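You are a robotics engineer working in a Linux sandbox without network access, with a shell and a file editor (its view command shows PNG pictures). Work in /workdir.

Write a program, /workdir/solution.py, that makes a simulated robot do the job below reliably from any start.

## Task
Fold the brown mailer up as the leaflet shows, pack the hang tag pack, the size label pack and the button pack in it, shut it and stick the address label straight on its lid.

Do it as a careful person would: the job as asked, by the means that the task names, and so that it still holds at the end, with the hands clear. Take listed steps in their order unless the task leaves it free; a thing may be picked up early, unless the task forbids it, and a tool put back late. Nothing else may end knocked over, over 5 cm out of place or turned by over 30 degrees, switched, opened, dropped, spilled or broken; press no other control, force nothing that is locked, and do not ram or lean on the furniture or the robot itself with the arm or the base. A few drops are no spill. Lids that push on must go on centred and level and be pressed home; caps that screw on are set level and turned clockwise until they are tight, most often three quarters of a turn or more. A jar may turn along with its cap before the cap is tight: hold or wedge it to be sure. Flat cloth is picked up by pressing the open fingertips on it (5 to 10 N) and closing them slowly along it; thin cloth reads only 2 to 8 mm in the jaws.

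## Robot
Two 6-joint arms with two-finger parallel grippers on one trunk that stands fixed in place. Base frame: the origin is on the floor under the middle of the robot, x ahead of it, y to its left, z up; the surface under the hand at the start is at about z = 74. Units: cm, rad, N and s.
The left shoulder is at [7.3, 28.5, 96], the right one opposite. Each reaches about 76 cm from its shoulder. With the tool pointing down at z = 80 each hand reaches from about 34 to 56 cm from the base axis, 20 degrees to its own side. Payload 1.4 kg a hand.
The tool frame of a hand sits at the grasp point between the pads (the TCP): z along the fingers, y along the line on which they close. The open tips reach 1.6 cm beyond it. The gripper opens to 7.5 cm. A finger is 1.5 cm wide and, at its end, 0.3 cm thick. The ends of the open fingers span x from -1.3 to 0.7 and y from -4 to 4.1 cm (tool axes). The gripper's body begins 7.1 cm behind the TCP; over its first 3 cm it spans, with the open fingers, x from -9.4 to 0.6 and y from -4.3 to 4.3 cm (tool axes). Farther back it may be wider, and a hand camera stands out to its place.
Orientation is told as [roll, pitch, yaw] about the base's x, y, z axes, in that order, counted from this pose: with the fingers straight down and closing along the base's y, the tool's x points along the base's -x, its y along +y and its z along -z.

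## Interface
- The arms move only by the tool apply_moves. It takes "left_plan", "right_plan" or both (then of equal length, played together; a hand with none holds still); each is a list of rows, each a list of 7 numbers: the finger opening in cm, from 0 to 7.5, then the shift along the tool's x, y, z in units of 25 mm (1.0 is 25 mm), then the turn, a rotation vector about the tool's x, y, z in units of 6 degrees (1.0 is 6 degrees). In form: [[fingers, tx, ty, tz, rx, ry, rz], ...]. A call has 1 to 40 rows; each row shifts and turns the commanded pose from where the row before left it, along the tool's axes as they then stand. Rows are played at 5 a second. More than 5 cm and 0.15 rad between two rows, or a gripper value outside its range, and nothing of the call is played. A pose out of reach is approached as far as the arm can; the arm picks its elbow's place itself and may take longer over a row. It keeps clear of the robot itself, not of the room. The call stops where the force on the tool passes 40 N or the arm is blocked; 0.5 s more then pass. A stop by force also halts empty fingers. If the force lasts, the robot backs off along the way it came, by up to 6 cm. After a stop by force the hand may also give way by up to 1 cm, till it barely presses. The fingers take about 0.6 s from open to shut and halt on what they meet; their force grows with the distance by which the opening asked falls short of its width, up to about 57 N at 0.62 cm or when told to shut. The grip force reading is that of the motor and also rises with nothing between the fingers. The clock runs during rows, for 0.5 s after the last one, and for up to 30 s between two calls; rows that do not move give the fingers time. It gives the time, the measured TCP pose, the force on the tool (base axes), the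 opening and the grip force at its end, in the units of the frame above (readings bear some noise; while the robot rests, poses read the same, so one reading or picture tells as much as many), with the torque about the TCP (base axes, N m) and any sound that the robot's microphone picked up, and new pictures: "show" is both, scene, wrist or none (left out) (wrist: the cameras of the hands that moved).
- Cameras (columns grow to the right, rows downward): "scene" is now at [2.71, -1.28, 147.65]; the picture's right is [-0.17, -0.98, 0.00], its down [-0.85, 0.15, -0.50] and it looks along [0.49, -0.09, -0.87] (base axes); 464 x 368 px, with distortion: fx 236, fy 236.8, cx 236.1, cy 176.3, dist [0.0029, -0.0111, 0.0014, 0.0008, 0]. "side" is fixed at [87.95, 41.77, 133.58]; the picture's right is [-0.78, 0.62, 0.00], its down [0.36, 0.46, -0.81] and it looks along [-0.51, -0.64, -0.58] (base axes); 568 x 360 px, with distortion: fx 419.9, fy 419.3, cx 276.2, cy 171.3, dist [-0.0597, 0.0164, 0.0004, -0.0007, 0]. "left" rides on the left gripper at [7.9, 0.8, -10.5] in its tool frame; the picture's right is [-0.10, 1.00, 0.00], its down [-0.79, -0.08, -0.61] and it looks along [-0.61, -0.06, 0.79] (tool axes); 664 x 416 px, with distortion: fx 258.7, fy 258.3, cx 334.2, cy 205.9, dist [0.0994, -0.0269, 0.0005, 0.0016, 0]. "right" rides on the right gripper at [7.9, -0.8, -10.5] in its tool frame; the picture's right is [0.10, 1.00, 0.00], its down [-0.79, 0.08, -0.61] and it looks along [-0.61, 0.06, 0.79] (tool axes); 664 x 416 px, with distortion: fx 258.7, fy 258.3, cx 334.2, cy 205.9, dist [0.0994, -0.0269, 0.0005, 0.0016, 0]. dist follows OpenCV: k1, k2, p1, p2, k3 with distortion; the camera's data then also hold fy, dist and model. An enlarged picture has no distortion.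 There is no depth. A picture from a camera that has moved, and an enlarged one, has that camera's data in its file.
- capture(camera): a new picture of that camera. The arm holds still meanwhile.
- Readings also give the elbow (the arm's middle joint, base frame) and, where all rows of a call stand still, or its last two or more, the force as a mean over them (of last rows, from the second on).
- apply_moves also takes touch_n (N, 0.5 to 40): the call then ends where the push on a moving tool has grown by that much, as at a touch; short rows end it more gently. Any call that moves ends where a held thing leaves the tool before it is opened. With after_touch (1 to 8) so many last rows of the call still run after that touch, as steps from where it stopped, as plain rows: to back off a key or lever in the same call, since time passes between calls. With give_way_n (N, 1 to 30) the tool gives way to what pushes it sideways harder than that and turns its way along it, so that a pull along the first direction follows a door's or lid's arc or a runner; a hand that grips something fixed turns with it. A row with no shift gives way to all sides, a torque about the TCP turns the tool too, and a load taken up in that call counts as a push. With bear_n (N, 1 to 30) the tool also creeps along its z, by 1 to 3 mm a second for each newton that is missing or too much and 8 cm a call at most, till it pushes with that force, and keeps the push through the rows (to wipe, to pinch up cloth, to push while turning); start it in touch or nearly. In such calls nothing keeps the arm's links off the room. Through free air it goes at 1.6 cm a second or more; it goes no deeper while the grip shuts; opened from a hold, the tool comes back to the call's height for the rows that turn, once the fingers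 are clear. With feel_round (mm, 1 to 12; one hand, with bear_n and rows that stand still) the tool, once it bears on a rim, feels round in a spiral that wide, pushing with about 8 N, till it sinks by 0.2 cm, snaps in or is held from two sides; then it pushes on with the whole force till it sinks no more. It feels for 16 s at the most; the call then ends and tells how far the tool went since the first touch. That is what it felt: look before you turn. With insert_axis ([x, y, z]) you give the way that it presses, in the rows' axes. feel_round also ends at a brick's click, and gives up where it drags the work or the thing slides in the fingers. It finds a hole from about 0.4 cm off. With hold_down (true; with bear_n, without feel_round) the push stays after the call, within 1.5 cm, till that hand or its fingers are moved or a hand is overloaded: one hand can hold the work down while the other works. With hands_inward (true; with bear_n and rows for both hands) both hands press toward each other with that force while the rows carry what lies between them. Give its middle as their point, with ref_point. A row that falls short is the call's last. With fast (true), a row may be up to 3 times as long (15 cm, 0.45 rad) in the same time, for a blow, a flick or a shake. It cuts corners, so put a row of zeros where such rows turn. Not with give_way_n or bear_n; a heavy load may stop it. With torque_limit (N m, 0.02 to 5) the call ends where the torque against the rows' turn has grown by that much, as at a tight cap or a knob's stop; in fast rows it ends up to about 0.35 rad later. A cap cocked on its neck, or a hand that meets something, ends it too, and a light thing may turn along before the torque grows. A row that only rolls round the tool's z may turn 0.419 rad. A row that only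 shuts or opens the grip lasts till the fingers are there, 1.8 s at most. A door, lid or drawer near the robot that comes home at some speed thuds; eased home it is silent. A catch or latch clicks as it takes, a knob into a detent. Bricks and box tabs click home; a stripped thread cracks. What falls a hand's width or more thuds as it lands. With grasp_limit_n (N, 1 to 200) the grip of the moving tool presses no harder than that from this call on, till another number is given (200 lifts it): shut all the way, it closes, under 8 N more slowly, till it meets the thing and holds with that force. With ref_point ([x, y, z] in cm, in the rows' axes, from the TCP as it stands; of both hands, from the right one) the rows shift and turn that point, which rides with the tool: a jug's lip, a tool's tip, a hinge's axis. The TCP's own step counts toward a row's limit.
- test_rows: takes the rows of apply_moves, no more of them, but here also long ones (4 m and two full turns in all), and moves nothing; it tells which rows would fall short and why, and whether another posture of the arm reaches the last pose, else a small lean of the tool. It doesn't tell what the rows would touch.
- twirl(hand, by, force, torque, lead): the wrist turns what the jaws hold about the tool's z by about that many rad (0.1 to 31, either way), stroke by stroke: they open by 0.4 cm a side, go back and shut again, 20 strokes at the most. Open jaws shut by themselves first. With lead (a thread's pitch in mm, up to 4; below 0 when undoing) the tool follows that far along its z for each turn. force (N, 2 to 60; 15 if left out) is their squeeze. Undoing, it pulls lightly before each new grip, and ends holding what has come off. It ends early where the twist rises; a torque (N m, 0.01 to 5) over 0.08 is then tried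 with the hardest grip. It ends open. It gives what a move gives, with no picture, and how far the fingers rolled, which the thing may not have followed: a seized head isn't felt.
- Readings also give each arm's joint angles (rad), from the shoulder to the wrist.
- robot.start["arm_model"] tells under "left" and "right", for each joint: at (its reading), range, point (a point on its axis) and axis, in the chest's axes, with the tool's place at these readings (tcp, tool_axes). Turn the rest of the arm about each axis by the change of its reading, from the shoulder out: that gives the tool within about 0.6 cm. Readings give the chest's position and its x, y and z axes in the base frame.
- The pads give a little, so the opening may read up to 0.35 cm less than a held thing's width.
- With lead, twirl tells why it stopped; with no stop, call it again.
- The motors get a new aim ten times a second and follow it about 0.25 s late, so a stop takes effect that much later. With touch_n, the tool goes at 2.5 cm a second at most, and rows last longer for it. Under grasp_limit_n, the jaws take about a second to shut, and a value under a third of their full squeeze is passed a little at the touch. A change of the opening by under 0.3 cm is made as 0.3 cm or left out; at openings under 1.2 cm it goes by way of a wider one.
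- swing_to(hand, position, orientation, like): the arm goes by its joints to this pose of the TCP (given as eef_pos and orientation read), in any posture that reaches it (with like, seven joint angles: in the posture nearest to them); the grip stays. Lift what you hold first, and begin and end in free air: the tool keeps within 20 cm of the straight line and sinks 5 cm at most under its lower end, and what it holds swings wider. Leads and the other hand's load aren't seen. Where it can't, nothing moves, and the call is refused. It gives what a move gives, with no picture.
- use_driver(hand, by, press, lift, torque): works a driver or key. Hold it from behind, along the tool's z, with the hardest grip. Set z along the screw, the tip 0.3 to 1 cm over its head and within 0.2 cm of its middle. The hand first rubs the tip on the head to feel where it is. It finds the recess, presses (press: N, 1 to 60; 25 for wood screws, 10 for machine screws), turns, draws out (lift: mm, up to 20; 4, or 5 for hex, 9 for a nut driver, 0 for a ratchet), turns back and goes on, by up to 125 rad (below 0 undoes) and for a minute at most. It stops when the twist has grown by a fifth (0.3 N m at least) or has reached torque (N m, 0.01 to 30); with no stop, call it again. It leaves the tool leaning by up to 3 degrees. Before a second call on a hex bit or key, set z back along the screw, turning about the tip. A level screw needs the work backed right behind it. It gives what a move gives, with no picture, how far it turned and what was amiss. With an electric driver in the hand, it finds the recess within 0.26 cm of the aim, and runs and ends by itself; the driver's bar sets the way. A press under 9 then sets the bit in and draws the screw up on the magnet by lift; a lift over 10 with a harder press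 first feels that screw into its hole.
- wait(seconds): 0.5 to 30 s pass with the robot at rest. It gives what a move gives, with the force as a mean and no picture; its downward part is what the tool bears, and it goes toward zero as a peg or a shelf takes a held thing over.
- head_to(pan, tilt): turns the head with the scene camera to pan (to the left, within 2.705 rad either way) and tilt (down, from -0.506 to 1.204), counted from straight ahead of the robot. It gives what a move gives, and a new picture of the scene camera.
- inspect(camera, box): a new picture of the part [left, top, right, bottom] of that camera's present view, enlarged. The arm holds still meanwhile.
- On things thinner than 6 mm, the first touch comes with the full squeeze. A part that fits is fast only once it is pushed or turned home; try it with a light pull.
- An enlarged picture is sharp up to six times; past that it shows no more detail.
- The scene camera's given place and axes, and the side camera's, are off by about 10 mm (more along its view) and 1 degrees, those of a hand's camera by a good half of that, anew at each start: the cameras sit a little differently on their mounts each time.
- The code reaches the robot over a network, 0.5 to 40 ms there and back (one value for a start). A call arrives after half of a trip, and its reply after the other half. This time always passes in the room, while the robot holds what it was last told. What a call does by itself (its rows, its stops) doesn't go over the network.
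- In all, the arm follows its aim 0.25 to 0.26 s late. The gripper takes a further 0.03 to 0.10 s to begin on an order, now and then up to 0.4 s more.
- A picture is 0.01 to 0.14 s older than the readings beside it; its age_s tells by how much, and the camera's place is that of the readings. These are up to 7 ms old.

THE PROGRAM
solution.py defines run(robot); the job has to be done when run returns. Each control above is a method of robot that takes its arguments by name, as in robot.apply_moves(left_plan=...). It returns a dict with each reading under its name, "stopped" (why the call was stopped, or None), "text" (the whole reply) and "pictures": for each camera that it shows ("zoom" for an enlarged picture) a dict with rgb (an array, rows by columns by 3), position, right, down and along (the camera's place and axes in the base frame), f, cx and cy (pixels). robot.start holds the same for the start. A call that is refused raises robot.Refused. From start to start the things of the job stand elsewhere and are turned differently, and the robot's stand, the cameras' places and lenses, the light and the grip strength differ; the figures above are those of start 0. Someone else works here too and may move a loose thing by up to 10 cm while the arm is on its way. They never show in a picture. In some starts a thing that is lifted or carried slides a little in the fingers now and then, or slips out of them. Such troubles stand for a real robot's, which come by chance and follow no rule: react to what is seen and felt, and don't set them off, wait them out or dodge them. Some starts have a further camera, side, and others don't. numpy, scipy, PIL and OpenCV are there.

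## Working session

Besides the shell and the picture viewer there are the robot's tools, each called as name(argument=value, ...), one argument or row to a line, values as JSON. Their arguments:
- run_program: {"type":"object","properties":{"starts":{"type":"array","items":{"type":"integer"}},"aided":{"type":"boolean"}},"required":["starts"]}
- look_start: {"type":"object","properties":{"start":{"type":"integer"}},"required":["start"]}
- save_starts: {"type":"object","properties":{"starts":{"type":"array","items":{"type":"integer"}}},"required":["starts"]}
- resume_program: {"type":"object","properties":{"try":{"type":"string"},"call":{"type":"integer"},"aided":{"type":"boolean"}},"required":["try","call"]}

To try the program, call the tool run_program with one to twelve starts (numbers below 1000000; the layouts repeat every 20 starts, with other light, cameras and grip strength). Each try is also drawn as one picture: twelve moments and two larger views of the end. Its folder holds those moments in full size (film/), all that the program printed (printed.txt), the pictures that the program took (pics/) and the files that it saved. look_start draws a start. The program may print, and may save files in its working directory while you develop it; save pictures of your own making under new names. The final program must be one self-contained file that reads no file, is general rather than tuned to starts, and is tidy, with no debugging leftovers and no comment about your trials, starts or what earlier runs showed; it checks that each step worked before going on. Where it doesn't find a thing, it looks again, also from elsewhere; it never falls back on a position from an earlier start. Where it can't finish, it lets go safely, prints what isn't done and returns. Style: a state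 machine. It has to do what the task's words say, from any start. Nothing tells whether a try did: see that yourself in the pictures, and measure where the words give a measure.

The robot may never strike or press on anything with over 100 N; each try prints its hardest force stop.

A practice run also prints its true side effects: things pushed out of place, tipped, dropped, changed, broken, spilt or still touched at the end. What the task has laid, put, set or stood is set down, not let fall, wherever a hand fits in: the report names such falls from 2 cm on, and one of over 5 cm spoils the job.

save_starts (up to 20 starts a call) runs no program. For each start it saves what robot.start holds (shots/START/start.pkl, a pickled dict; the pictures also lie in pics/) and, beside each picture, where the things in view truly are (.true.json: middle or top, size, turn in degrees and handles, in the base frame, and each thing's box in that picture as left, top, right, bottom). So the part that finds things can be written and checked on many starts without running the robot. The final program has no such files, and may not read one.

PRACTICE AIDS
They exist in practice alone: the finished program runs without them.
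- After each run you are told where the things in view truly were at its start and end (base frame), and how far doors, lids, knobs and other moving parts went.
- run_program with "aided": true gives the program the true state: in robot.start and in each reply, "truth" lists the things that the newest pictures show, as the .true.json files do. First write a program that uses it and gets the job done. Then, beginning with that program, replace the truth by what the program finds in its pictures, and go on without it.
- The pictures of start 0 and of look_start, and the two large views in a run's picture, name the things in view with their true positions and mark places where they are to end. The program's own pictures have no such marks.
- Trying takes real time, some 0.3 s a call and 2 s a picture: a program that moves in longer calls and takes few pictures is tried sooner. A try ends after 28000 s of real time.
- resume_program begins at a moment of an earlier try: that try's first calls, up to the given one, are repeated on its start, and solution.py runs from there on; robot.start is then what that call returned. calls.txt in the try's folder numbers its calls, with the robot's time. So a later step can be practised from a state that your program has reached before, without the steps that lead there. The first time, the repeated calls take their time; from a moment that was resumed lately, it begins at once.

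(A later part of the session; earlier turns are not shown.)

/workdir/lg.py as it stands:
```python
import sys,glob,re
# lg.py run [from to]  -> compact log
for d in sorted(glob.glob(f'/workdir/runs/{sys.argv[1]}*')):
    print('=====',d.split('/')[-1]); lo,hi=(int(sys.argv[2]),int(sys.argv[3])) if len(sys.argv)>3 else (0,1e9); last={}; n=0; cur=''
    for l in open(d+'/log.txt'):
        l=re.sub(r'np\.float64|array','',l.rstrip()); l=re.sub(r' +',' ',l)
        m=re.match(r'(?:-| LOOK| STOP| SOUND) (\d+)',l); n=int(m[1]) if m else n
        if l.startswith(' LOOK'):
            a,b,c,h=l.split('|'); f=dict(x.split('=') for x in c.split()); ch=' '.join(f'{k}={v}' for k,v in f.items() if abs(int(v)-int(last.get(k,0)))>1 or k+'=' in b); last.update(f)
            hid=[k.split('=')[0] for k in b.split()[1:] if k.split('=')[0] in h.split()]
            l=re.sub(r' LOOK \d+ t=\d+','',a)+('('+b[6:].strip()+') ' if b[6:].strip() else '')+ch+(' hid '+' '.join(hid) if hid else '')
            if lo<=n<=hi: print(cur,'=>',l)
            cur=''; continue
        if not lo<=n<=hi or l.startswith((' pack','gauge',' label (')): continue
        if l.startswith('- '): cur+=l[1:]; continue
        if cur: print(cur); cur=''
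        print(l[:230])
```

run_program(
  starts=[12,9,0,2,14],
  aided=true,
)

```text
start 12: the program ran to its end; ended at 342 s after 276 calls; force stops 0; side effects: none; picture: runs/095_start12/film.png
truly, at the start (base frame, cm): brown mailer middle [43.3, 2.2, 74.1], turned -95.0 degrees; hang tag pack middle [50.1, -26.4, 74.8], turned -69.0 degrees; brown mailer inside top [43.7, 2.2, 74.3], turned -95.0 degrees; size label pack middle [59.8, -18.9, 74.8], turned 42.0 degrees; button pack middle [30.1, -30.5, 74.8], turned -67.0 degrees; address label middle [50.5, 25.9, 81.5], turned -54.0 degrees; yellow t-shirt middle [36.0, 52.3, 76.6], its own corners (two of the hem, then the upper outer ends) [[41.6, 56.8, 76.0], [41.3, 53.6, 74.5], [35.7, 55.1, 74.5], [41.4, 41.9, 74.5]], the middle of its top edge [32.6, 50.7, 74.8], 23% lying open; brown mailer right inner wall middle [41.8, -16.7, 74.1], turned to 0.0 degrees (shut 90.0, open 0.0); brown mailer right wall top middle [42.0, -13.2, 74.1], turned to 0.0 degrees (shut 90.0, open 0.0); brown mailer right front ear middle [33.8, -8.1, 74.1], turned to -0.0 degrees (shut 90.0, open 0.0); brown mailer right outer wall middle [42.3, -9.8, 74.1], turned to -0.0 degrees (shut 90.0, open 0.0); shirt tray middle [47.0, 51.5, 76.0], turned -90.0 degrees; brown mailer right back ear middle [51.0, -9.5, 74.1], turned to 0.0 degrees (shut 90.0, open 0.0); brown mailer front wall middle [34.5, 2.9, 74.1], turned to 0.0 degrees (shut 90.0, open 0.0); label feeder middle [54.0, 28.5, 77.7], turned -54.0 degrees; brown mailer left inner wall middle [44.8, 21.1, 74.1], turned to 0.0 degrees (shut 90.0, open 0.0)
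truly, at the end (base frame, cm): brown mailer middle [37.5, -5.6, 74.2], turned -89.0 degrees; hang tag pack middle [50.1, -26.4, 74.8], turned -69.0 degrees; brown mailer inside top [37.9, -5.6, 74.3], turned -89.0 degrees; size label pack middle [53.8, -36.1, 74.8], turned 0.0 degrees; button pack middle [27.9, -34.1, 74.8], turned 180.0 degrees; address label middle [50.5, 25.9, 81.5], turned -54.0 degrees; brown mailer right inner wall middle [37.7, -24.2, 75.5], turned to 26.2 degrees (shut 90.0, open 0.0); brown mailer left inner wall middle [37.3, 13.1, 75.1], turned to 17.3 degrees (shut 90.0, open 0.0); brown mailer right front ear middle [28.9, -16.7, 74.2], turned to 0.0 degrees (shut 90.0, open 0.0); brown mailer right wall top middle [37.6, -21.1, 74.2], turned to -0.3 degrees (shut 90.0, open 0.0); brown mailer left wall top middle [37.4, 9.8, 74.2], turned to -1.0 degrees (shut 90.0, open 0.0); brown mailer right outer wall middle [37.6, -17.6, 74.2], turned to 0.0 degrees (shut 90.0, open 0.0); brown mailer left front ear middle [28.7, 5.3, 74.2], turned to 0.0 degrees (shut 90.0, open 0.0); brown mailer left outer wall middle [37.4, 6.4, 74.2], turned to 0.3 degrees (shut 90.0, open 0.0); brown mailer right back ear middle [46.3, -16.5, 74.8], turned to 15.4 degrees (shut 90.0, open 0.0); brown mailer front wall middle [28.7, -5.7, 74.2], turned to 0.1 degrees (shut 90.0, open 0.0)
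truly, parts that move: brown mailer right inner wall turns from 90 (shut) to 0 (open) degrees: 0 at the start, 0 to 59.4 on the way, 26.2 at the end; brown mailer right wall top turns from 90 (shut) to 0 (open) degrees: 0 at the start, -3.1 to 5.5 on the way, -0.3 at the end; brown mailer right front ear turns from 90 (shut) to 0 (open) degrees: -0 at the start, -0 to -0 on the way, 0 at the end; brown mailer right outer wall turns from 90 (shut) to 0 (open) degrees: -0 at the start, -0.2 to 0.2 on the way, 0 at the end; brown mailer right back ear turns from 90 (shut) to 0 (open) degrees: 0 at the start, 0 to 49 on the way, 15.4 at the end; brown mailer front wall turns from 90 (shut) to 0 (open) degrees: 0 at the start, 0 to 0.1 on the way, 0.1 at the end; brown mailer left inner wall turns from 90 (shut) to 0 (open) degrees: 0 at the start, 0 to 48.9 on the way, 17.3 at the end; brown mailer left front ear turns from 90 (shut) to 0 (open) degrees: -0 at the start, -0 to -0 on the way, 0 at the end

start 9: the program ran to its end; ended at 402 s after 341 calls; force stops 1, the hardest at 53 N; side effects: none; picture: runs/095_start9/film.png
truly, at the start (base frame, cm): brown mailer middle [39.2, 0.7, 74.1], turned -84.0 degrees; hang tag pack middle [48.7, -31.8, 74.8], turned 155.0 degrees; brown mailer inside top [39.6, 0.7, 74.3], turned -84.0 degrees; size label pack middle [55.3, -17.5, 74.8], turned -117.0 degrees; button pack middle [30.2, -20.9, 74.8], turned -93.0 degrees; address label middle [50.1, 25.4, 81.5], turned -56.0 degrees; brown mailer left front ear middle [29.4, 10.7, 74.1], turned to -0.0 degrees (shut 90.0, open 0.0); brown mailer left outer wall middle [37.9, 12.6, 74.1], turned to -0.0 degrees (shut 90.0, open 0.0); brown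 mailer left wall top middle [37.5, 16.1, 74.1], turned to 0.0 degrees (shut 90.0, open 0.0); brown mailer right inner wall middle [41.2, -18.1, 74.1], turned to 0.0 degrees (shut 90.0, open 0.0); brown mailer front wall middle [30.4, -0.2, 74.1], turned to 0.0 degrees (shut 90.0, open 0.0); brown mailer left inner wall middle [37.1, 19.5, 74.1], turned to 0.0 degrees (shut 90.0, open 0.0); brown mailer right front ear middle [31.7, -11.2, 74.1], turned to -0.0 degrees (shut 90.0, open 0.0); brown mailer right wall top middle [40.8, -14.7, 74.1], turned to 0.0 degrees (shut 90.0, open 0.0); brown mailer right outer wall middle [40.4, -11.2, 74.1], turned to -0.0 degrees (shut 90.0, open 0.0); brown mailer left back ear middle [46.6, 12.5, 74.1], turned to 0.0 degrees (shut 90.0, open 0.0)
truly, at the end (base frame, cm): brown mailer middle [34.8, -3.3, 74.1], turned -88.0 degrees; hang tag pack middle [48.7, -31.8, 74.8], turned 155.0 degrees; brown mailer inside top [35.2, -3.2, 74.3], turned -88.0 degrees; size label pack middle [25.9, -35.2, 74.8], turned -4.0 degrees; button pack middle [53.8, -25.3, 74.8], turned -91.0 degrees; address label middle [50.1, 25.4, 81.5], turned -56.0 degrees; brown mailer right inner wall middle [35.4, -21.6, 76.0], turned to 35.2 degrees (shut 90.0, open 0.0); brown mailer left inner wall middle [34.3, 15.5, 75.2], turned to 21.2 degrees (shut 90.0, open 0.0); brown mailer left wall top middle [34.4, 12.2, 74.2], turned to -0.8 degrees (shut 90.0, open 0.0); brown mailer left front ear middle [25.8, 7.5, 74.2], turned to 0.1 degrees (shut 90.0, open 0.0); brown mailer left outer wall middle [34.5, 8.7, 74.2], turned to 0.1 degrees (shut 90.0, open 0.0); brown mailer right wall top middle [35.3, -18.7, 74.2], turned to 0.7 degrees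 (shut 90.0, open 0.0); brown mailer right front ear middle [26.5, -14.5, 74.2], turned to 0.1 degrees (shut 90.0, open 0.0); brown mailer right outer wall middle [35.2, -15.3, 74.2], turned to 0.0 degrees (shut 90.0, open 0.0); brown mailer left back ear middle [43.2, 8.0, 74.4], turned to 5.4 degrees (shut 90.0, open 0.0); brown mailer front wall middle [26.1, -3.5, 74.2], turned to 0.0 degrees (shut 90.0, open 0.0)
truly, parts that move: brown mailer left front ear turns from 90 (shut) to 0 (open) degrees: -0 at the start, -0 to 0.1 on the way, 0.1 at the end; brown mailer left outer wall turns from 90 (shut) to 0 (open) degrees: -0 at the start, -1 to 0.1 on the way, 0.1 at the end; brown mailer left wall top turns from 90 (shut) to 0 (open) degrees: 0 at the start, -4.3 to 3.3 on the way, -0.8 at the end; brown mailer right inner wall turns from 90 (shut) to 0 (open) degrees: 0 at the start, 0 to 77.3 on the way, 35.2 at the end; brown mailer front wall turns from 90 (shut) to 0 (open) degrees: 0 at the start, 0 to 0.1 on the way, 0 at the end; brown mailer left inner wall turns from 90 (shut) to 0 (open) degrees: 0 at the start, 0 to 55.1 on the way, 21.2 at the end; brown mailer right front ear turns from 90 (shut) to 0 (open) degrees: -0 at the start, -0 to 0.1 on the way, 0.1 at the end; brown mailer right wall top turns from 90 (shut) to 0 (open) degrees: 0 at the start, -2.3 to 12.3 on the way, 0.7 at the end

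start 0: the program ran to its end; ended at 335 s after 282 calls; force stops 1, the hardest at 40 N; side effects: none; picture: runs/095_start0/film.png
truly, at the start (base frame, cm): brown mailer middle [36.6, -10.0, 74.1], turned -100.0 degrees; hang tag pack middle [48.3, -44.8, 74.8], turned -17.0 degrees; brown mailer inside top [37.0, -10.1, 74.3], turned -100.0 degrees; size label pack middle [51.9, -33.3, 74.8], turned 96.0 degrees; button pack middle [41.6, -34.4, 74.8], turned -129.0 degrees; address label middle [55.2, 16.0, 81.5], turned -66.0 degrees; brown mailer left front ear middle [30.0, 2.4, 74.1], turned to -0.0 degrees (shut 90.0, open 0.0); brown mailer front wall middle [28.0, -8.4, 74.1], turned to 0.0 degrees (shut 90.0, open 0.0); brown mailer left outer wall middle [38.8, 1.8, 74.1], turned to -0.0 degrees (shut 90.0, open 0.0); brown mailer left wall top middle [39.4, 5.2, 74.1], turned to 0.0 degrees (shut 90.0, open 0.0); brown mailer right inner wall middle [33.2, -28.6, 74.1], turned to 0.0 degrees (shut 90.0, open 0.0); brown mailer right wall top middle [33.8, -25.2, 74.1], turned to 0.0 degrees (shut 90.0, open 0.0); brown mailer left inner wall middle [40.0, 8.6, 74.1], turned to 0.0 degrees (shut 90.0, open 0.0); brown mailer right outer wall middle [34.4, -21.8, 74.1], turned to -0.0 degrees (shut 90.0, open 0.0); brown mailer right front ear middle [26.1, -19.3, 74.1], turned to -0.0 degrees (shut 90.0, open 0.0); brown mailer left back ear middle [47.1, -0.7, 74.1], turned to 0.0 degrees (shut 90.0, open 0.0)
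truly, at the end (base frame, cm): brown mailer middle [36.1, -5.3, 74.2], turned -92.0 degrees; hang tag pack middle [48.3, -44.8, 74.8], turned -17.0 degrees; brown mailer inside top [36.5, -5.3, 74.3], turned -92.0 degrees; size label pack middle [51.9, -33.3, 74.8], turned 96.0 degrees; button pack middle [41.6, -34.4, 74.8], turned -129.0 degrees; address label middle [55.2, 16.0, 81.5], turned -66.0 degrees; brown mailer right inner wall middle [35.4, -24.1, 75.0], turned to 16.6 degrees (shut 90.0, open 0.0); brown mailer left inner wall middle [36.7, 13.4, 75.2], turned to 19.4 degrees (shut 90.0, open 0.0); brown mailer right wall top middle [35.5, -20.8, 74.2], turned to -0.8 degrees (shut 90.0, open 0.0); brown mailer right front ear middle [27.0, -16.0, 74.2], turned to 0.1 degrees (shut 90.0, open 0.0); brown mailer right outer wall middle [35.7, -17.3, 74.2], turned to 0.1 degrees (shut 90.0, open 0.0); brown mailer left wall top middle [36.6, 10.2, 74.2], turned to -0.7 degrees (shut 90.0, open 0.0); brown mailer left front ear middle [27.8, 6.0, 74.2], turned to 0.1 degrees (shut 90.0, open 0.0); brown mailer left outer wall middle [36.5, 6.7, 74.2], turned to 0.2 degrees (shut 90.0, open 0.0); brown mailer right back ear middle [44.4, -16.5, 74.8], turned to 15.5 degrees (shut 90.0, open 0.0); brown mailer front wall middle [27.3, -5.0, 74.2], turned to 0.1 degrees (shut 90.0, open 0.0)
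truly, parts that move: brown mailer left front ear turns from 90 (shut) to 0 (open) degrees: -0 at the start, -0 to 0.1 on the way, 0.1 at the end; brown mailer front wall turns from 90 (shut) to 0 (open) degrees: 0 at the start, 0 to 0.2 on the way, 0.1 at the end; brown mailer left outer wall turns from 90 (shut) to 0 (open) degrees: -0 at the start, -0.2 to 0.2 on the way, 0.2 at the end; brown mailer left wall top turns from 90 (shut) to 0 (open) degrees: 0 at the start, -1.5 to 8.8 on the way, -0.7 at the end; brown mailer right inner wall turns from 90 (shut) to 0 (open) degrees: 0 at the start, 0 to 49.7 on the way, 16.6 at the end; brown mailer right wall top turns from 90 (shut) to 0 (open) degrees: 0 at the start, -2 to 9.6 on the way, -0.8 at the end; brown mailer left inner wall turns from 90 (shut) to 0 (open) degrees: 0 at the start, 0 to 51 on the way, 19.4 at the end; brown mailer right outer wall turns from 90 (shut) to 0 (open) degrees: -0 at the start, -0.1 to 0.2 on the way, 0.1 at the end

start 2: the program ran to its end; ended at 809 s after 718 calls; force stops 8, the hardest at 46 N; side effects: none; picture: runs/095_start2/film.png
truly, at the start (base frame, cm): brown mailer middle [25.5, -2.3, 74.1], turned -96.0 degrees; hang tag pack middle [39.0, -32.9, 74.8], turned 47.0 degrees; brown mailer inside top [25.9, -2.3, 74.3], turned -96.0 degrees; size label pack middle [52.4, -30.7, 74.8], turned -74.0 degrees; button pack middle [24.0, -33.9, 74.8], turned -62.0 degrees; address label middle [46.4, 27.2, 81.5], turned -109.0 degrees; brown mailer left outer wall middle [26.8, 9.6, 74.1], turned to -0.0 degrees (shut 90.0, open 0.0); brown mailer back wall middle [34.3, -3.2, 74.1], turned to -0.0 degrees (shut 90.0, open 0.0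); brown mailer left back ear middle [35.3, 7.7, 74.1], turned to 0.0 degrees (shut 90.0, open 0.0); brown mailer left wall top middle [27.2, 13.1, 74.1], turned to 0.0 degrees (shut 90.0, open 0.0); brown mailer front wall middle [16.8, -1.4, 74.1], turned to 0.0 degrees (shut 90.0, open 0.0); brown mailer left front ear middle [18.1, 9.5, 74.1], turned to -0.0 degrees (shut 90.0, open 0.0); brown mailer left inner wall middle [27.5, 16.5, 74.1], turned to 0.0 degrees (shut 90.0, open 0.0); brown mailer lid middle [42.9, -4.1, 74.1], turned to -0.0 degrees (shut 90.0, open 0.0); brown mailer left lid wing middle [44.0, 5.9, 74.1], turned to 0.0 degrees (shut 90.0, open 0.0); brown mailer right outer wall middle [24.3, -14.2, 74.1], turned to -0.0 degrees (shut 90.0, open 0.0)
truly, at the end (base frame, cm): brown mailer middle [34.8, 8.2, 74.2], turned -100.0 degrees; hang tag pack middle [33.9, -36.1, 74.8], turned 0.0 degrees; brown mailer inside top [35.2, 8.2, 74.3], turned -100.0 degrees; size label pack middle [52.4, -30.7, 74.8], turned -74.0 degrees; button pack middle [24.0, -33.9, 74.8], turned -62.0 degrees; address label middle [46.4, 27.2, 81.5], turned -109.0 degrees; brown mailer front wall middle [26.2, 9.8, 74.2], turned to 0.0 degrees (shut 90.0, open 0.0); brown mailer left front ear middle [28.2, 20.6, 74.2], turned to 0.5 degrees (shut 90.0, open 0.0); brown mailer left outer wall middle [36.9, 20.0, 74.2], turned to 0.0 degrees (shut 90.0, open 0.0); brown mailer left inner wall middle [38.0, 26.4, 75.8], turned to 31.8 degrees (shut 90.0, open 0.0); brown mailer left wall top middle [37.5, 23.5, 74.2], turned to -0.0 degrees (shut 90.0, open 0.0); brown mailer right inner wall middle [31.7, -9.2, 76.6], turned to 51.4 degrees (shut 90.0, open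 0.0); brown mailer right front ear middle [24.4, -1.1, 74.2], turned to 0.0 degrees (shut 90.0, open 0.0); brown mailer back wall middle [43.5, 6.7, 74.2], turned to -0.0 degrees (shut 90.0, open 0.0); brown mailer left back ear middle [45.3, 17.6, 74.2], turned to 0.4 degrees (shut 90.0, open 0.0); brown mailer right outer wall middle [32.7, -3.6, 74.2], turned to 0.1 degrees (shut 90.0, open 0.0)
truly, parts that move: brown mailer left outer wall turns from 90 (shut) to 0 (open) degrees: -0 at the start, -0.2 to 0.6 on the way, 0 at the end; brown mailer back wall turns from 90 (shut) to 0 (open) degrees: -0 at the start, -0.2 to 0.1 on the way, -0 at the end; brown mailer left back ear turns from 90 (shut) to 0 (open) degrees: 0 at the start, 0 to 0.4 on the way, 0.4 at the end; brown mailer left wall top turns from 90 (shut) to 0 (open) degrees: 0 at the start, -2.3 to 8.1 on the way, -0 at the end; brown mailer front wall turns from 90 (shut) to 0 (open) degrees: 0 at the start, 0 to 0.1 on the way, 0 at the end; brown mailer left front ear turns from 90 (shut) to 0 (open) degrees: -0 at the start, -0 to 0.5 on the way, 0.5 at the end; brown mailer left inner wall turns from 90 (shut) to 0 (open) degrees: 0 at the start, 0 to 72 on the way, 31.8 at the end; brown mailer lid turns from 90 (shut) to 0 (open) degrees: -0 at the start, -0 to 0.1 on the way, 0.1 at the end

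start 14: the program ran to its end; ended at 310 s after 264 calls; force stops 0; side effects: none; picture: runs/095_start14/film.png
truly, at the start (base frame, cm): brown mailer middle [41.5, -3.3, 74.1], turned -79.0 degrees; hang tag pack middle [57.6, -28.7, 74.8], turned -165.0 degrees; brown mailer inside top [41.9, -3.2, 74.3], turned -79.0 degrees; size label pack middle [74.4, -24.7, 74.8], turned 171.0 degrees; button pack middle [37.8, -33.5, 74.8], turned 111.0 degrees; address label middle [54.2, 25.5, 81.5], turned -53.0 degrees; brown mailer left front ear middle [30.9, 5.8, 74.1], turned to -0.0 degrees (shut 90.0, open 0.0); brown mailer right front ear middle [35.2, -15.8, 74.1], turned to -0.0 degrees (shut 90.0, open 0.0); brown mailer right wall top middle [44.6, -18.5, 74.1], turned to 0.0 degrees (shut 90.0, open 0.0); brown mailer right outer wall middle [43.9, -15.1, 74.1], turned to -0.0 degrees (shut 90.0, open 0.0); brown mailer right inner wall middle [45.3, -21.9, 74.1], turned to 0.0 degrees (shut 90.0, open 0.0); brown mailer left outer wall middle [39.2, 8.4, 74.1], turned to -0.0 degrees (shut 90.0, open 0.0); brown mailer front wall middle [33.0, -5.0, 74.1], turned to 0.0 degrees (shut 90.0, open 0.0); brown mailer left wall top middle [38.5, 11.9, 74.1], turned to 0.0 degrees (shut 90.0, open 0.0); brown mailer left inner wall middle [37.8, 15.2, 74.1], turned to 0.0 degrees (shut 90.0, open 0.0); brown mailer right back ear middle [52.2, -12.4, 74.1], turned to 0.0 degrees (shut 90.0, open 0.0)
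truly, at the end (base frame, cm): brown mailer middle [37.5, -5.6, 74.2], turned -89.0 degrees; hang tag pack middle [57.6, -28.7, 74.8], turned -165.0 degrees; brown mailer inside top [37.9, -5.5, 74.3], turned -89.0 degrees; size label pack middle [74.4, -24.7, 74.8], turned 171.0 degrees; button pack middle [37.8, -33.5, 74.8], turned 111.0 degrees; address label middle [54.2, 25.5, 81.5], turned -53.0 degrees; brown mailer right inner wall middle [37.8, -24.2, 75.3], turned to 22.8 degrees (shut 90.0, open 0.0); brown mailer left inner wall middle [37.2, 13.1, 75.3], turned to 22.4 degrees (shut 90.0, open 0.0); brown mailer right front ear middle [29.0, -16.7, 74.2], turned to 0.0 degrees (shut 90.0, open 0.0); brown mailer right wall top middle [37.7, -21.0, 74.2], turned to -0.4 degrees (shut 90.0, open 0.0); brown mailer left wall top middle [37.2, 9.9, 74.2], turned to -0.4 degrees (shut 90.0, open 0.0); brown mailer left front ear middle [28.6, 5.3, 74.2], turned to 0.1 degrees (shut 90.0, open 0.0); brown mailer right outer wall middle [37.7, -17.6, 74.2], turned to 0.0 degrees (shut 90.0, open 0.0); brown mailer left outer wall middle [37.3, 6.4, 74.2], turned to 0.1 degrees (shut 90.0, open 0.0); brown mailer right back ear middle [46.3, -16.3, 75.0], turned to 19.2 degrees (shut 90.0, open 0.0); brown mailer front wall middle [28.7, -5.7, 74.2], turned to 0.0 degrees (shut 90.0, open 0.0)
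truly, parts that move: brown mailer left front ear turns from 90 (shut) to 0 (open) degrees: -0 at the start, -0 to 0.1 on the way, 0.1 at the end; brown mailer right front ear turns from 90 (shut) to 0 (open) degrees: -0 at the start, -0 to 0.1 on the way, 0 at the end; brown mailer right wall top turns from 90 (shut) to 0 (open) degrees: 0 at the start, -0.7 to 6.4 on the way, -0.4 at the end; brown mailer right outer wall turns from 90 (shut) to 0 (open) degrees: -0 at the start, -0.2 to 0.2 on the way, 0 at the end; brown mailer right inner wall turns from 90 (shut) to 0 (open) degrees: 0 at the start, 0 to 55.9 on the way, 22.8 at the end; brown mailer left outer wall turns from 90 (shut) to 0 (open) degrees: -0 at the start, -0.1 to 0.1 on the way, 0.1 at the end; brown mailer front wall turns from 90 (shut) to 0 (open) degrees: 0 at the start, 0 to 0 on the way, 0 at the end; brown mailer left wall top turns from 90 (shut) to 0 (open) degrees: 0 at the start, -2.9 to 10.3 on the way, -0.4 at the end
```

```bash
cd /workdir; python3 lg.py 095_start12;  python3 lg.py 095_start9 100 999
```

```text
===== 095_start12
cal right 0.97 [ 0.9 1. -0.9 -1.4 1.7 4.8]
cal left 0.99 [-1.2 0.9 -0.4 0.4 -2.2 -0.5]
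 88 shift_pack size label pack 88 take_pack size label pack 222.64027249846768 20 102 shift_pack button pack 102 take_pack button pack -66.35972750153232 0 116 slide_blank =>  [36.7 -3.6] -0 
 132 crease_inner_wall right
 press g=7.45 gf=0 A=-0.37,0.53 B=7.07,0.16 lean=-2.9 f=1,-18
 caught g=6.05 gf=9 A=0.27,0.46 B=6.32,0.32 lean=-1.3 f=-2,-15 -0 2
 lean g=6.00 gf=6 A=0.09,0.47 B=5.77,2.42 lean=19.0 f=-3,-13 6 17
 lean g=5.70 gf=8 A=0.16,0.53 B=4.71,3.96 lean=37.0 f=-4,-12 4 36
 rest g=7.50 gf=0 A=0.49,8.93 B=7.99,8.95 lean=0.2 f=-0,1 -1 10
 box [36.7 -3.6] -1
 145 crease_inner_wall right
 press g=7.45 gf=0 A=-0.34,0.56 B=7.10,0.16 lean=-3.1 f=1,-19
 caught g=5.83 gf=10 A=0.51,0.47 B=6.34,0.41 lean=-0.6 f=-2,-16 -1 14
 lean g=5.45 gf=19 A=0.65,0.60 B=5.76,2.48 lean=20.3 f=-4,-14 0 34
 lean g=4.78 gf=17 A=0.79,1.13 B=4.56,4.07 lean=38.0 f=-4,-15 1 54
 rest g=7.47 gf=0 A=0.58,9.00 B=8.05,8.98 lean=-0.1 f=0,1 -2 18
 box [36.7 -3.6] 0
 158 crease_inner_wall right
 press g=7.42 gf=0 A=-0.53,0.54 B=6.88,0.17 lean=-2.8 f=1,-19
 caught g=6.05 gf=9 A=0.07,0.43 B=6.12,0.35 lean=-0.8 f=-2,-15 -0 20
 lean g=5.60 gf=4 A=0.03,0.49 B=5.32,2.34 lean=19.3 f=-3,-13 0 41
 lean g=5.10 gf=9 A=-0.18,0.77 B=3.93,3.79 lean=36.4 f=-3,-14 1 59
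 rest g=7.50 gf=0 A=-0.20,8.85 B=7.30,8.87 lean=0.1 f=0,2 -0 27
 box [36.7 -3.2] 0
 173 crease_inner_wall left
 press g=7.42 gf=0 A=-0.61,0.38 B=6.79,-0.02 lean=-3.1 f=1,-16
 caught g=5.72 gf=11 A=0.27,0.32 B=5.99,0.28 lean=-0.4 f=-2,-13 -0 4
 lean g=5.40 gf=7 A=-1.14,0.46 B=4.04,1.99 lean=16.5 f=-2,-13 2 18
 lean g=5.40 gf=6 A=-1.29,0.53 B=3.19,3.55 lean=34.0 f=-2,-13 2 35
 rest g=7.50 gf=0 A=-1.12,8.80 B=6.38,8.81 lean=0.1 f=0,2 -2 9
 box [36.9 -5. ] 0
 186 crease_inner_wall left
 press g=7.45 gf=0 A=-0.54,0.40 B=6.89,-0.02 lean=-3.2 f=1,-16
 caught g=6.30 gf=6 A=-0.09,0.28 B=6.21,0.22 lean=-0.6 f=-2,-13 0 12
 lean g=5.95 gf=7 A=-0.06,0.36 B=5.58,2.26 lean=18.6 f=-3,-12 4 29
 lean g=5.65 gf=9 A=-0.01,0.44 B=4.53,3.80 lean=36.5 f=-4,-12 5 45
 rest g=7.47 gf=0 A=0.49,9.05 B=7.96,9.07 lean=0.2 f=-0,-0 -1 14
 box [37. -5.1] 1
 199 crease_inner_wall left
 press g=7.45 gf=0 A=-0.57,0.31 B=6.87,-0.03 lean=-2.6 f=1,-16
 caught g=6.40 gf=5 A=-0.22,0.32 B=6.18,0.18 lean=-1.3 f=-2,-13 0 16
 lean g=6.05 gf=7 A=-0.23,0.31 B=5.51,2.22 lean=18.4 f=-3,-12 2 35
 lean g=5.65 gf=4 A=-0.31,0.41 B=4.26,3.72 lean=35.9 f=-3,-12 3 49
 rest g=7.47 gf=0 A=0.14,8.88 B=7.61,8.92 lean=0.3 f=-0,1 -1 17
 box [37.1 -5.5] 2
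 =>  [37.1 -5.5] 2 ri=27 li=17
 218 fold_back_ear right
 press g=7.45 gf=0 A=-1.36,0.21 B=6.09,-0.07 lean=-2.2 f=1,-14
 caught g=6.42 gf=5 A=-1.23,0.22 B=5.19,0.09 lean=-1.2 f=-2,-12 2
 lean g=5.35 gf=0 A=-0.97,0.24 B=4.06,2.07 lean=20.0 f=-3,-12 7
 lean g=4.60 gf=0 A=-0.97,0.24 B=2.58,3.16 lean=39.4 f=-3,-11 7
 rest g=7.50 gf=0 A=-0.57,7.76 B=6.93,7.80 lean=0.3 f=-0,0 7
 box [37.2 -5.4] 2
 231 fold_back_ear right
 press g=7.47 gf=0 A=-1.55,0.21 B=5.92,-0.09 lean=-2.3 f=1,-14
 caught g=6.40 gf=6 A=-1.29,0.21 B=5.11,0.07 lean=-1.2 f=-2,-13 9
 lean g=5.42 gf=3 A=-1.15,0.21 B=3.94,2.08 lean=20.2 f=-3,-12 33
 lean g=4.80 gf=5 A=-1.06,0.28 B=2.61,3.37 lean=40.1 f=-4,-11 49
 rest g=7.50 gf=0 A=-0.55,7.67 B=6.95,7.67 lean=0.0 f=0,1 15
 box [37. -4.6] 2
 244 fold_back_ear left
 press g=7.47 gf=0 A=-1.62,0.11 B=5.84,-0.25 lean=-2.8 f=-0,-12
 caught g=6.45 gf=7 A=-1.31,0.02 B=5.14,-0.09 lean=-0.9 f=-2,-12 2
 lean g=4.62 gf=0 A=-0.96,0.11 B=3.38,1.70 lean=20.1 f=-4,-10 8
 lean g=4.60 gf=0 A=-1.01,0.28 B=2.50,3.25 lean=40.1 f=-6,-9 8
 rest g=7.50 gf=0 A=-0.75,7.53 B=6.75,7.57 lean=0.3 f=-1,2 8
 box [37. -4.9] 2
 257 fold_back_ear left
 press g=7.47 gf=0 A=-1.53,0.05 B=5.93,-0.27 lean=-2.4 f=-0,-12
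 caught g=6.42 gf=9 A=-1.30,-0.01 B=5.11,-0.15 lean=-1.2 f=-2,-12 10
 lean g=4.90 gf=3 A=-0.88,0.08 B=3.72,1.77 lean=20.2 f=-4,-10 30
 lean g=4.53 gf=9 A=-0.82,0.52 B=2.61,3.47 lean=40.6 f=-5,-10 50
 rest g=7.47 gf=0 A=-1.04,7.94 B=6.43,7.98 lean=0.3 f=-1,0 20
 box [37. -5.6] 2
 =>  [37. -5.6] 2 rbe=15
PRINT Gave up x. Not done: folding the back ears; raising the front wall; creasing the inner walls; folding the front ears; creasing the outer walls; locking the side walls; packing the packs; folding the lid's wings; shutting the
label in box frame [13.55 31.27 7.5 ] 35.0 0
END BACK_EARS 276 342.1
===== 095_start9
 102 shift_pack button pack 102 take_pack button pack -92.11606182029283 0 116 slide_blank =>  [36.6 -3. ] 3 
 132 slide_blank =>  [36.1 -3.9] 1 
 148 crease_inner_wall right
 press g=7.46 gf=0 A=-0.39,0.51 B=7.06,0.15 lean=-2.7 f=1,-19
 caught g=6.59 gf=7 A=-0.21,0.44 B=6.38,0.24 lean=-1.7 f=-1,-14 1 0
 lean g=6.53 gf=3 A=-0.31,0.43 B=5.90,2.46 lean=18.1 f=-2,-13 11 12
 lean g=6.18 gf=3 A=-0.43,0.44 B=4.59,4.04 lean=35.7 f=-3,-13 12 30
 rest g=7.49 gf=0 A=-0.23,9.09 B=7.26,9.08 lean=-0.1 f=0,0 0 8
 box [36.1 -3.8] 0
 161 crease_inner_wall right
 press g=7.42 gf=0 A=-0.40,0.53 B=7.01,0.16 lean=-2.8 f=1,-19
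 caught g=6.37 gf=4 A=-0.01,0.42 B=6.36,0.28 lean=-1.3 f=-2,-14 0 9
 lean g=5.95 gf=6 A=-0.10,0.46 B=5.54,2.34 lean=18.4 f=-3,-13 4 26
 lean g=5.63 gf=8 A=-0.07,0.53 B=4.48,3.84 lean=36.1 f=-3,-12 4 44
 rest g=7.49 gf=0 A=0.30,9.02 B=7.79,9.02 lean=-0.0 f=0,1 -1 14
 box [36.1 -3.6] 1
 174 crease_inner_wall right
 press g=7.46 gf=0 A=-0.43,0.54 B=7.02,0.15 lean=-3.0 f=1,-19
 caught g=6.34 gf=4 A=0.02,0.43 B=6.36,0.28 lean=-1.3 f=-2,-14 0 15
 lean g=6.05 gf=7 A=-0.11,0.43 B=5.62,2.35 lean=18.5 f=-3,-13 2 35
 lean g=5.31 gf=12 A=-0.08,0.67 B=4.20,3.82 lean=36.3 f=-3,-14 1 55
 rest g=7.49 gf=0 A=-0.03,8.94 B=7.46,8.94 lean=0.0 f=0,1 -0 23
 box [36.2 -3.3] 1
 189 crease_inner_wall left
 press g=7.46 gf=0 A=-0.59,0.43 B=6.86,-0.05 lean=-3.7 f=1,-16
 caught g=6.02 gf=4 A=0.51,0.28 B=6.52,-0.02 lean=-2.8 f=-0,-12 -0 0
 lean g=5.63 gf=12 A=0.53,0.31 B=5.94,1.89 lean=16.3 f=-2,-9 1 18
 lean g=5.02 gf=14 A=0.82,0.75 B=4.94,3.61 lean=34.7 f=-3,-9 1 38
 rest g=7.49 gf=1 A=1.10,0.14 B=8.55,0.90 lean=5.8 f=7,102 -4 6
 box [36.2 -3.1] 0
 202 crease_inner_wall left
 STOP 203 stopped in row 2 (left hand): the force on the tool passed its limit at 53 N (the readings are from after the stop); the commanded pose is now the measured one
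PRINT While folding the back ears: stopped in row 2 (left hand): the force on the tool passed its limit at 53 N (the readings are from after the stop); the commanded pose is now the measured one
 203 recover =>  [36.3 -3.3] -0 (base=0 front=0 back=0 lid=0) ri=23 li=11 hid front back lid
 218 crease_inner_wall right
 press g=7.46 gf=0 A=-0.89,0.49 B=6.56,0.14 lean=-2.7 f=1,-18
 caught g=5.31 gf=1 A=-0.45,0.44 B=4.85,0.22 lean=-2.4 f=-1,-13 5 38
 rest g=7.49 gf=0 A=-0.35,9.02 B=7.14,9.01 lean=-0.1 f=0,0 1 24
 box [36.4 -3.5] 0
 227 crease_inner_wall right
 press g=7.42 gf=0 A=-1.00,0.52 B=6.41,0.16 lean=-2.8 f=1,-19
 caught g=6.27 gf=4 A=-0.60,0.43 B=5.66,0.29 lean=-1.2 f=-2,-14 2 31
 lean g=4.51 gf=0 A=-0.66,0.44 B=3.65,1.77 lean=17.2 f=-2,-12 12 60
 lean g=4.45 gf=0 A=-0.75,0.41 B=2.88,2.97 lean=35.2 f=-3,-11 12 77
 rest g=7.49 gf=0 A=-0.33,8.99 B=7.16,8.97 lean=-0.1 f=0,1 1 36
 box [36.4 -3.8] 1
 242 crease_inner_wall left
 press g=7.42 gf=0 A=-0.52,0.35 B=6.88,-0.05 lean=-3.1 f=1,-16
 caught g=6.02 gf=4 A=0.48,0.25 B=6.50,-0.04 lean=-2.7 f=-0,-11 -1 12
 lean g=5.66 gf=13 A=0.46,0.28 B=5.90,1.85 lean=16.2 f=-2,-9 0 30
 lean g=5.12 gf=14 A=0.64,0.68 B=4.84,3.61 lean=34.8 f=-3,-10 1 50
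 rest g=7.49 gf=0 A=0.63,8.27 B=8.07,9.18 lean=7.0 f=-5,1 -1 16
 box [36.4 -3.6] 1
 255 crease_inner_wall left
 press g=7.46 gf=0 A=-0.82,0.41 B=6.63,-0.08 lean=-3.8 f=1,-16
 caught g=6.43 gf=0 A=0.12,0.24 B=6.54,-0.05 lean=-2.6 f=-0,-11 -1 16
 lean g=5.60 gf=8 A=0.32,0.25 B=5.70,1.82 lean=16.3 f=-1,-8 0 36
 lean g=5.57 gf=6 A=0.23,0.24 B=4.84,3.36 lean=34.1 f=-3,-7 1 53
 rest g=7.49 gf=0 A=0.73,0.11 B=8.16,1.04 lean=7.1 f=4,93 -1 19
 box [36.5 -3.4] 1
 268 crease_inner_wall left
 press g=7.42 gf=0 A=-0.94,0.46 B=6.46,-0.06 lean=-4.0 f=1,-16
 caught g=6.34 gf=5 A=-0.47,0.29 B=5.87,0.23 lean=-0.5 f=-2,-13 0 20
 lean g=5.47 gf=8 A=-0.36,0.39 B=4.83,2.12 lean=18.5 f=-3,-12 0 40
 lean g=5.44 gf=8 A=-0.52,0.47 B=3.88,3.68 lean=36.1 f=-3,-12 3 55
 rest g=7.49 gf=0 A=-0.12,0.24 B=7.37,0.52 lean=2.1 f=17,105 -1 21
 box [36.5 -3.8] 2
 =>  [36.2 -3.6] 3 ri=36 li=21
 287 fold_back_ear right
 press g=7.46 gf=0 A=-1.38,0.27 B=6.08,0.00 lean=-2.1 f=1,-14
 caught g=6.66 gf=4 A=-1.35,0.27 B=5.31,0.09 lean=-1.6 f=-1,-12 1
 lean g=5.73 gf=6 A=-1.04,0.32 B=4.34,2.29 lean=20.1 f=-3,-12 26
 lean g=4.77 gf=0 A=-1.02,0.30 B=2.64,3.36 lean=39.9 f=-4,-12 12
 rest g=7.46 gf=0 A=-0.68,7.66 B=6.78,7.67 lean=0.1 f=0,1 12
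 box [36.1 -3.3] 3
 300 fold_back_ear right
 press g=7.42 gf=0 A=-1.48,0.29 B=5.93,0.00 lean=-2.2 f=1,-14
 caught g=6.66 gf=3 A=-1.39,0.27 B=5.27,0.13 lean=-1.2 f=-2,-13 14
 lean g=5.66 gf=5 A=-1.03,0.31 B=4.28,2.30 lean=20.5 f=-3,-12 40
 lean g=4.74 gf=4 A=-0.93,0.39 B=2.68,3.46 lean=40.4 f=-4,-12 57
 rest g=7.49 gf=0 A=-0.55,7.67 B=6.94,7.70 lean=0.2 f=-0,1 18
 box [35.9 -2.7] 3
 313 fold_back_ear left
 press g=7.46 gf=0 A=-1.67,0.38 B=5.78,-0.01 lean=-3.0 f=1,-14
 caught g=6.94 gf=6 A=-1.87,0.16 B=5.07,-0.01 lean=-1.4 f=-2,-13 1
 lean g=5.18 gf=0 A=-1.52,0.18 B=3.36,1.89 lean=19.4 f=-2,-12 8
 lean g=4.77 gf=0 A=-1.49,0.31 B=2.18,3.36 lean=39.7 f=-4,-11 8
 rest g=7.49 gf=0 A=-1.35,7.20 B=6.14,7.15 lean=-0.4 f=-0,2 8
 box [35.9 -2.9] 3
 326 fold_back_ear left
 press g=7.42 gf=0 A=-1.90,1.19 B=5.51,0.75 lean=-3.4 f=2,-16
 caught g=2.98 gf=0 A=-0.04,0.14 B=2.94,0.11 lean=-0.5 f=-2,-13 -0
 rest g=7.49 gf=0 A=-2.69,7.62 B=4.80,7.60 lean=-0.1 f=-0,1 5
 box [35.8 -2.1] 3
 =>  [35.8 -2.1] 3 lbe=5
PRINT Gave up x. Not done: folding the back ears; raising the front wall; creasing the inner walls; folding the front ears; creasing the outer walls; locking the side walls; packing the packs; folding the lid's wings; shutting the
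label in box frame [16.29 28.15 7.5 ] 32.0 0
END BACK_EARS 341 401.7
```

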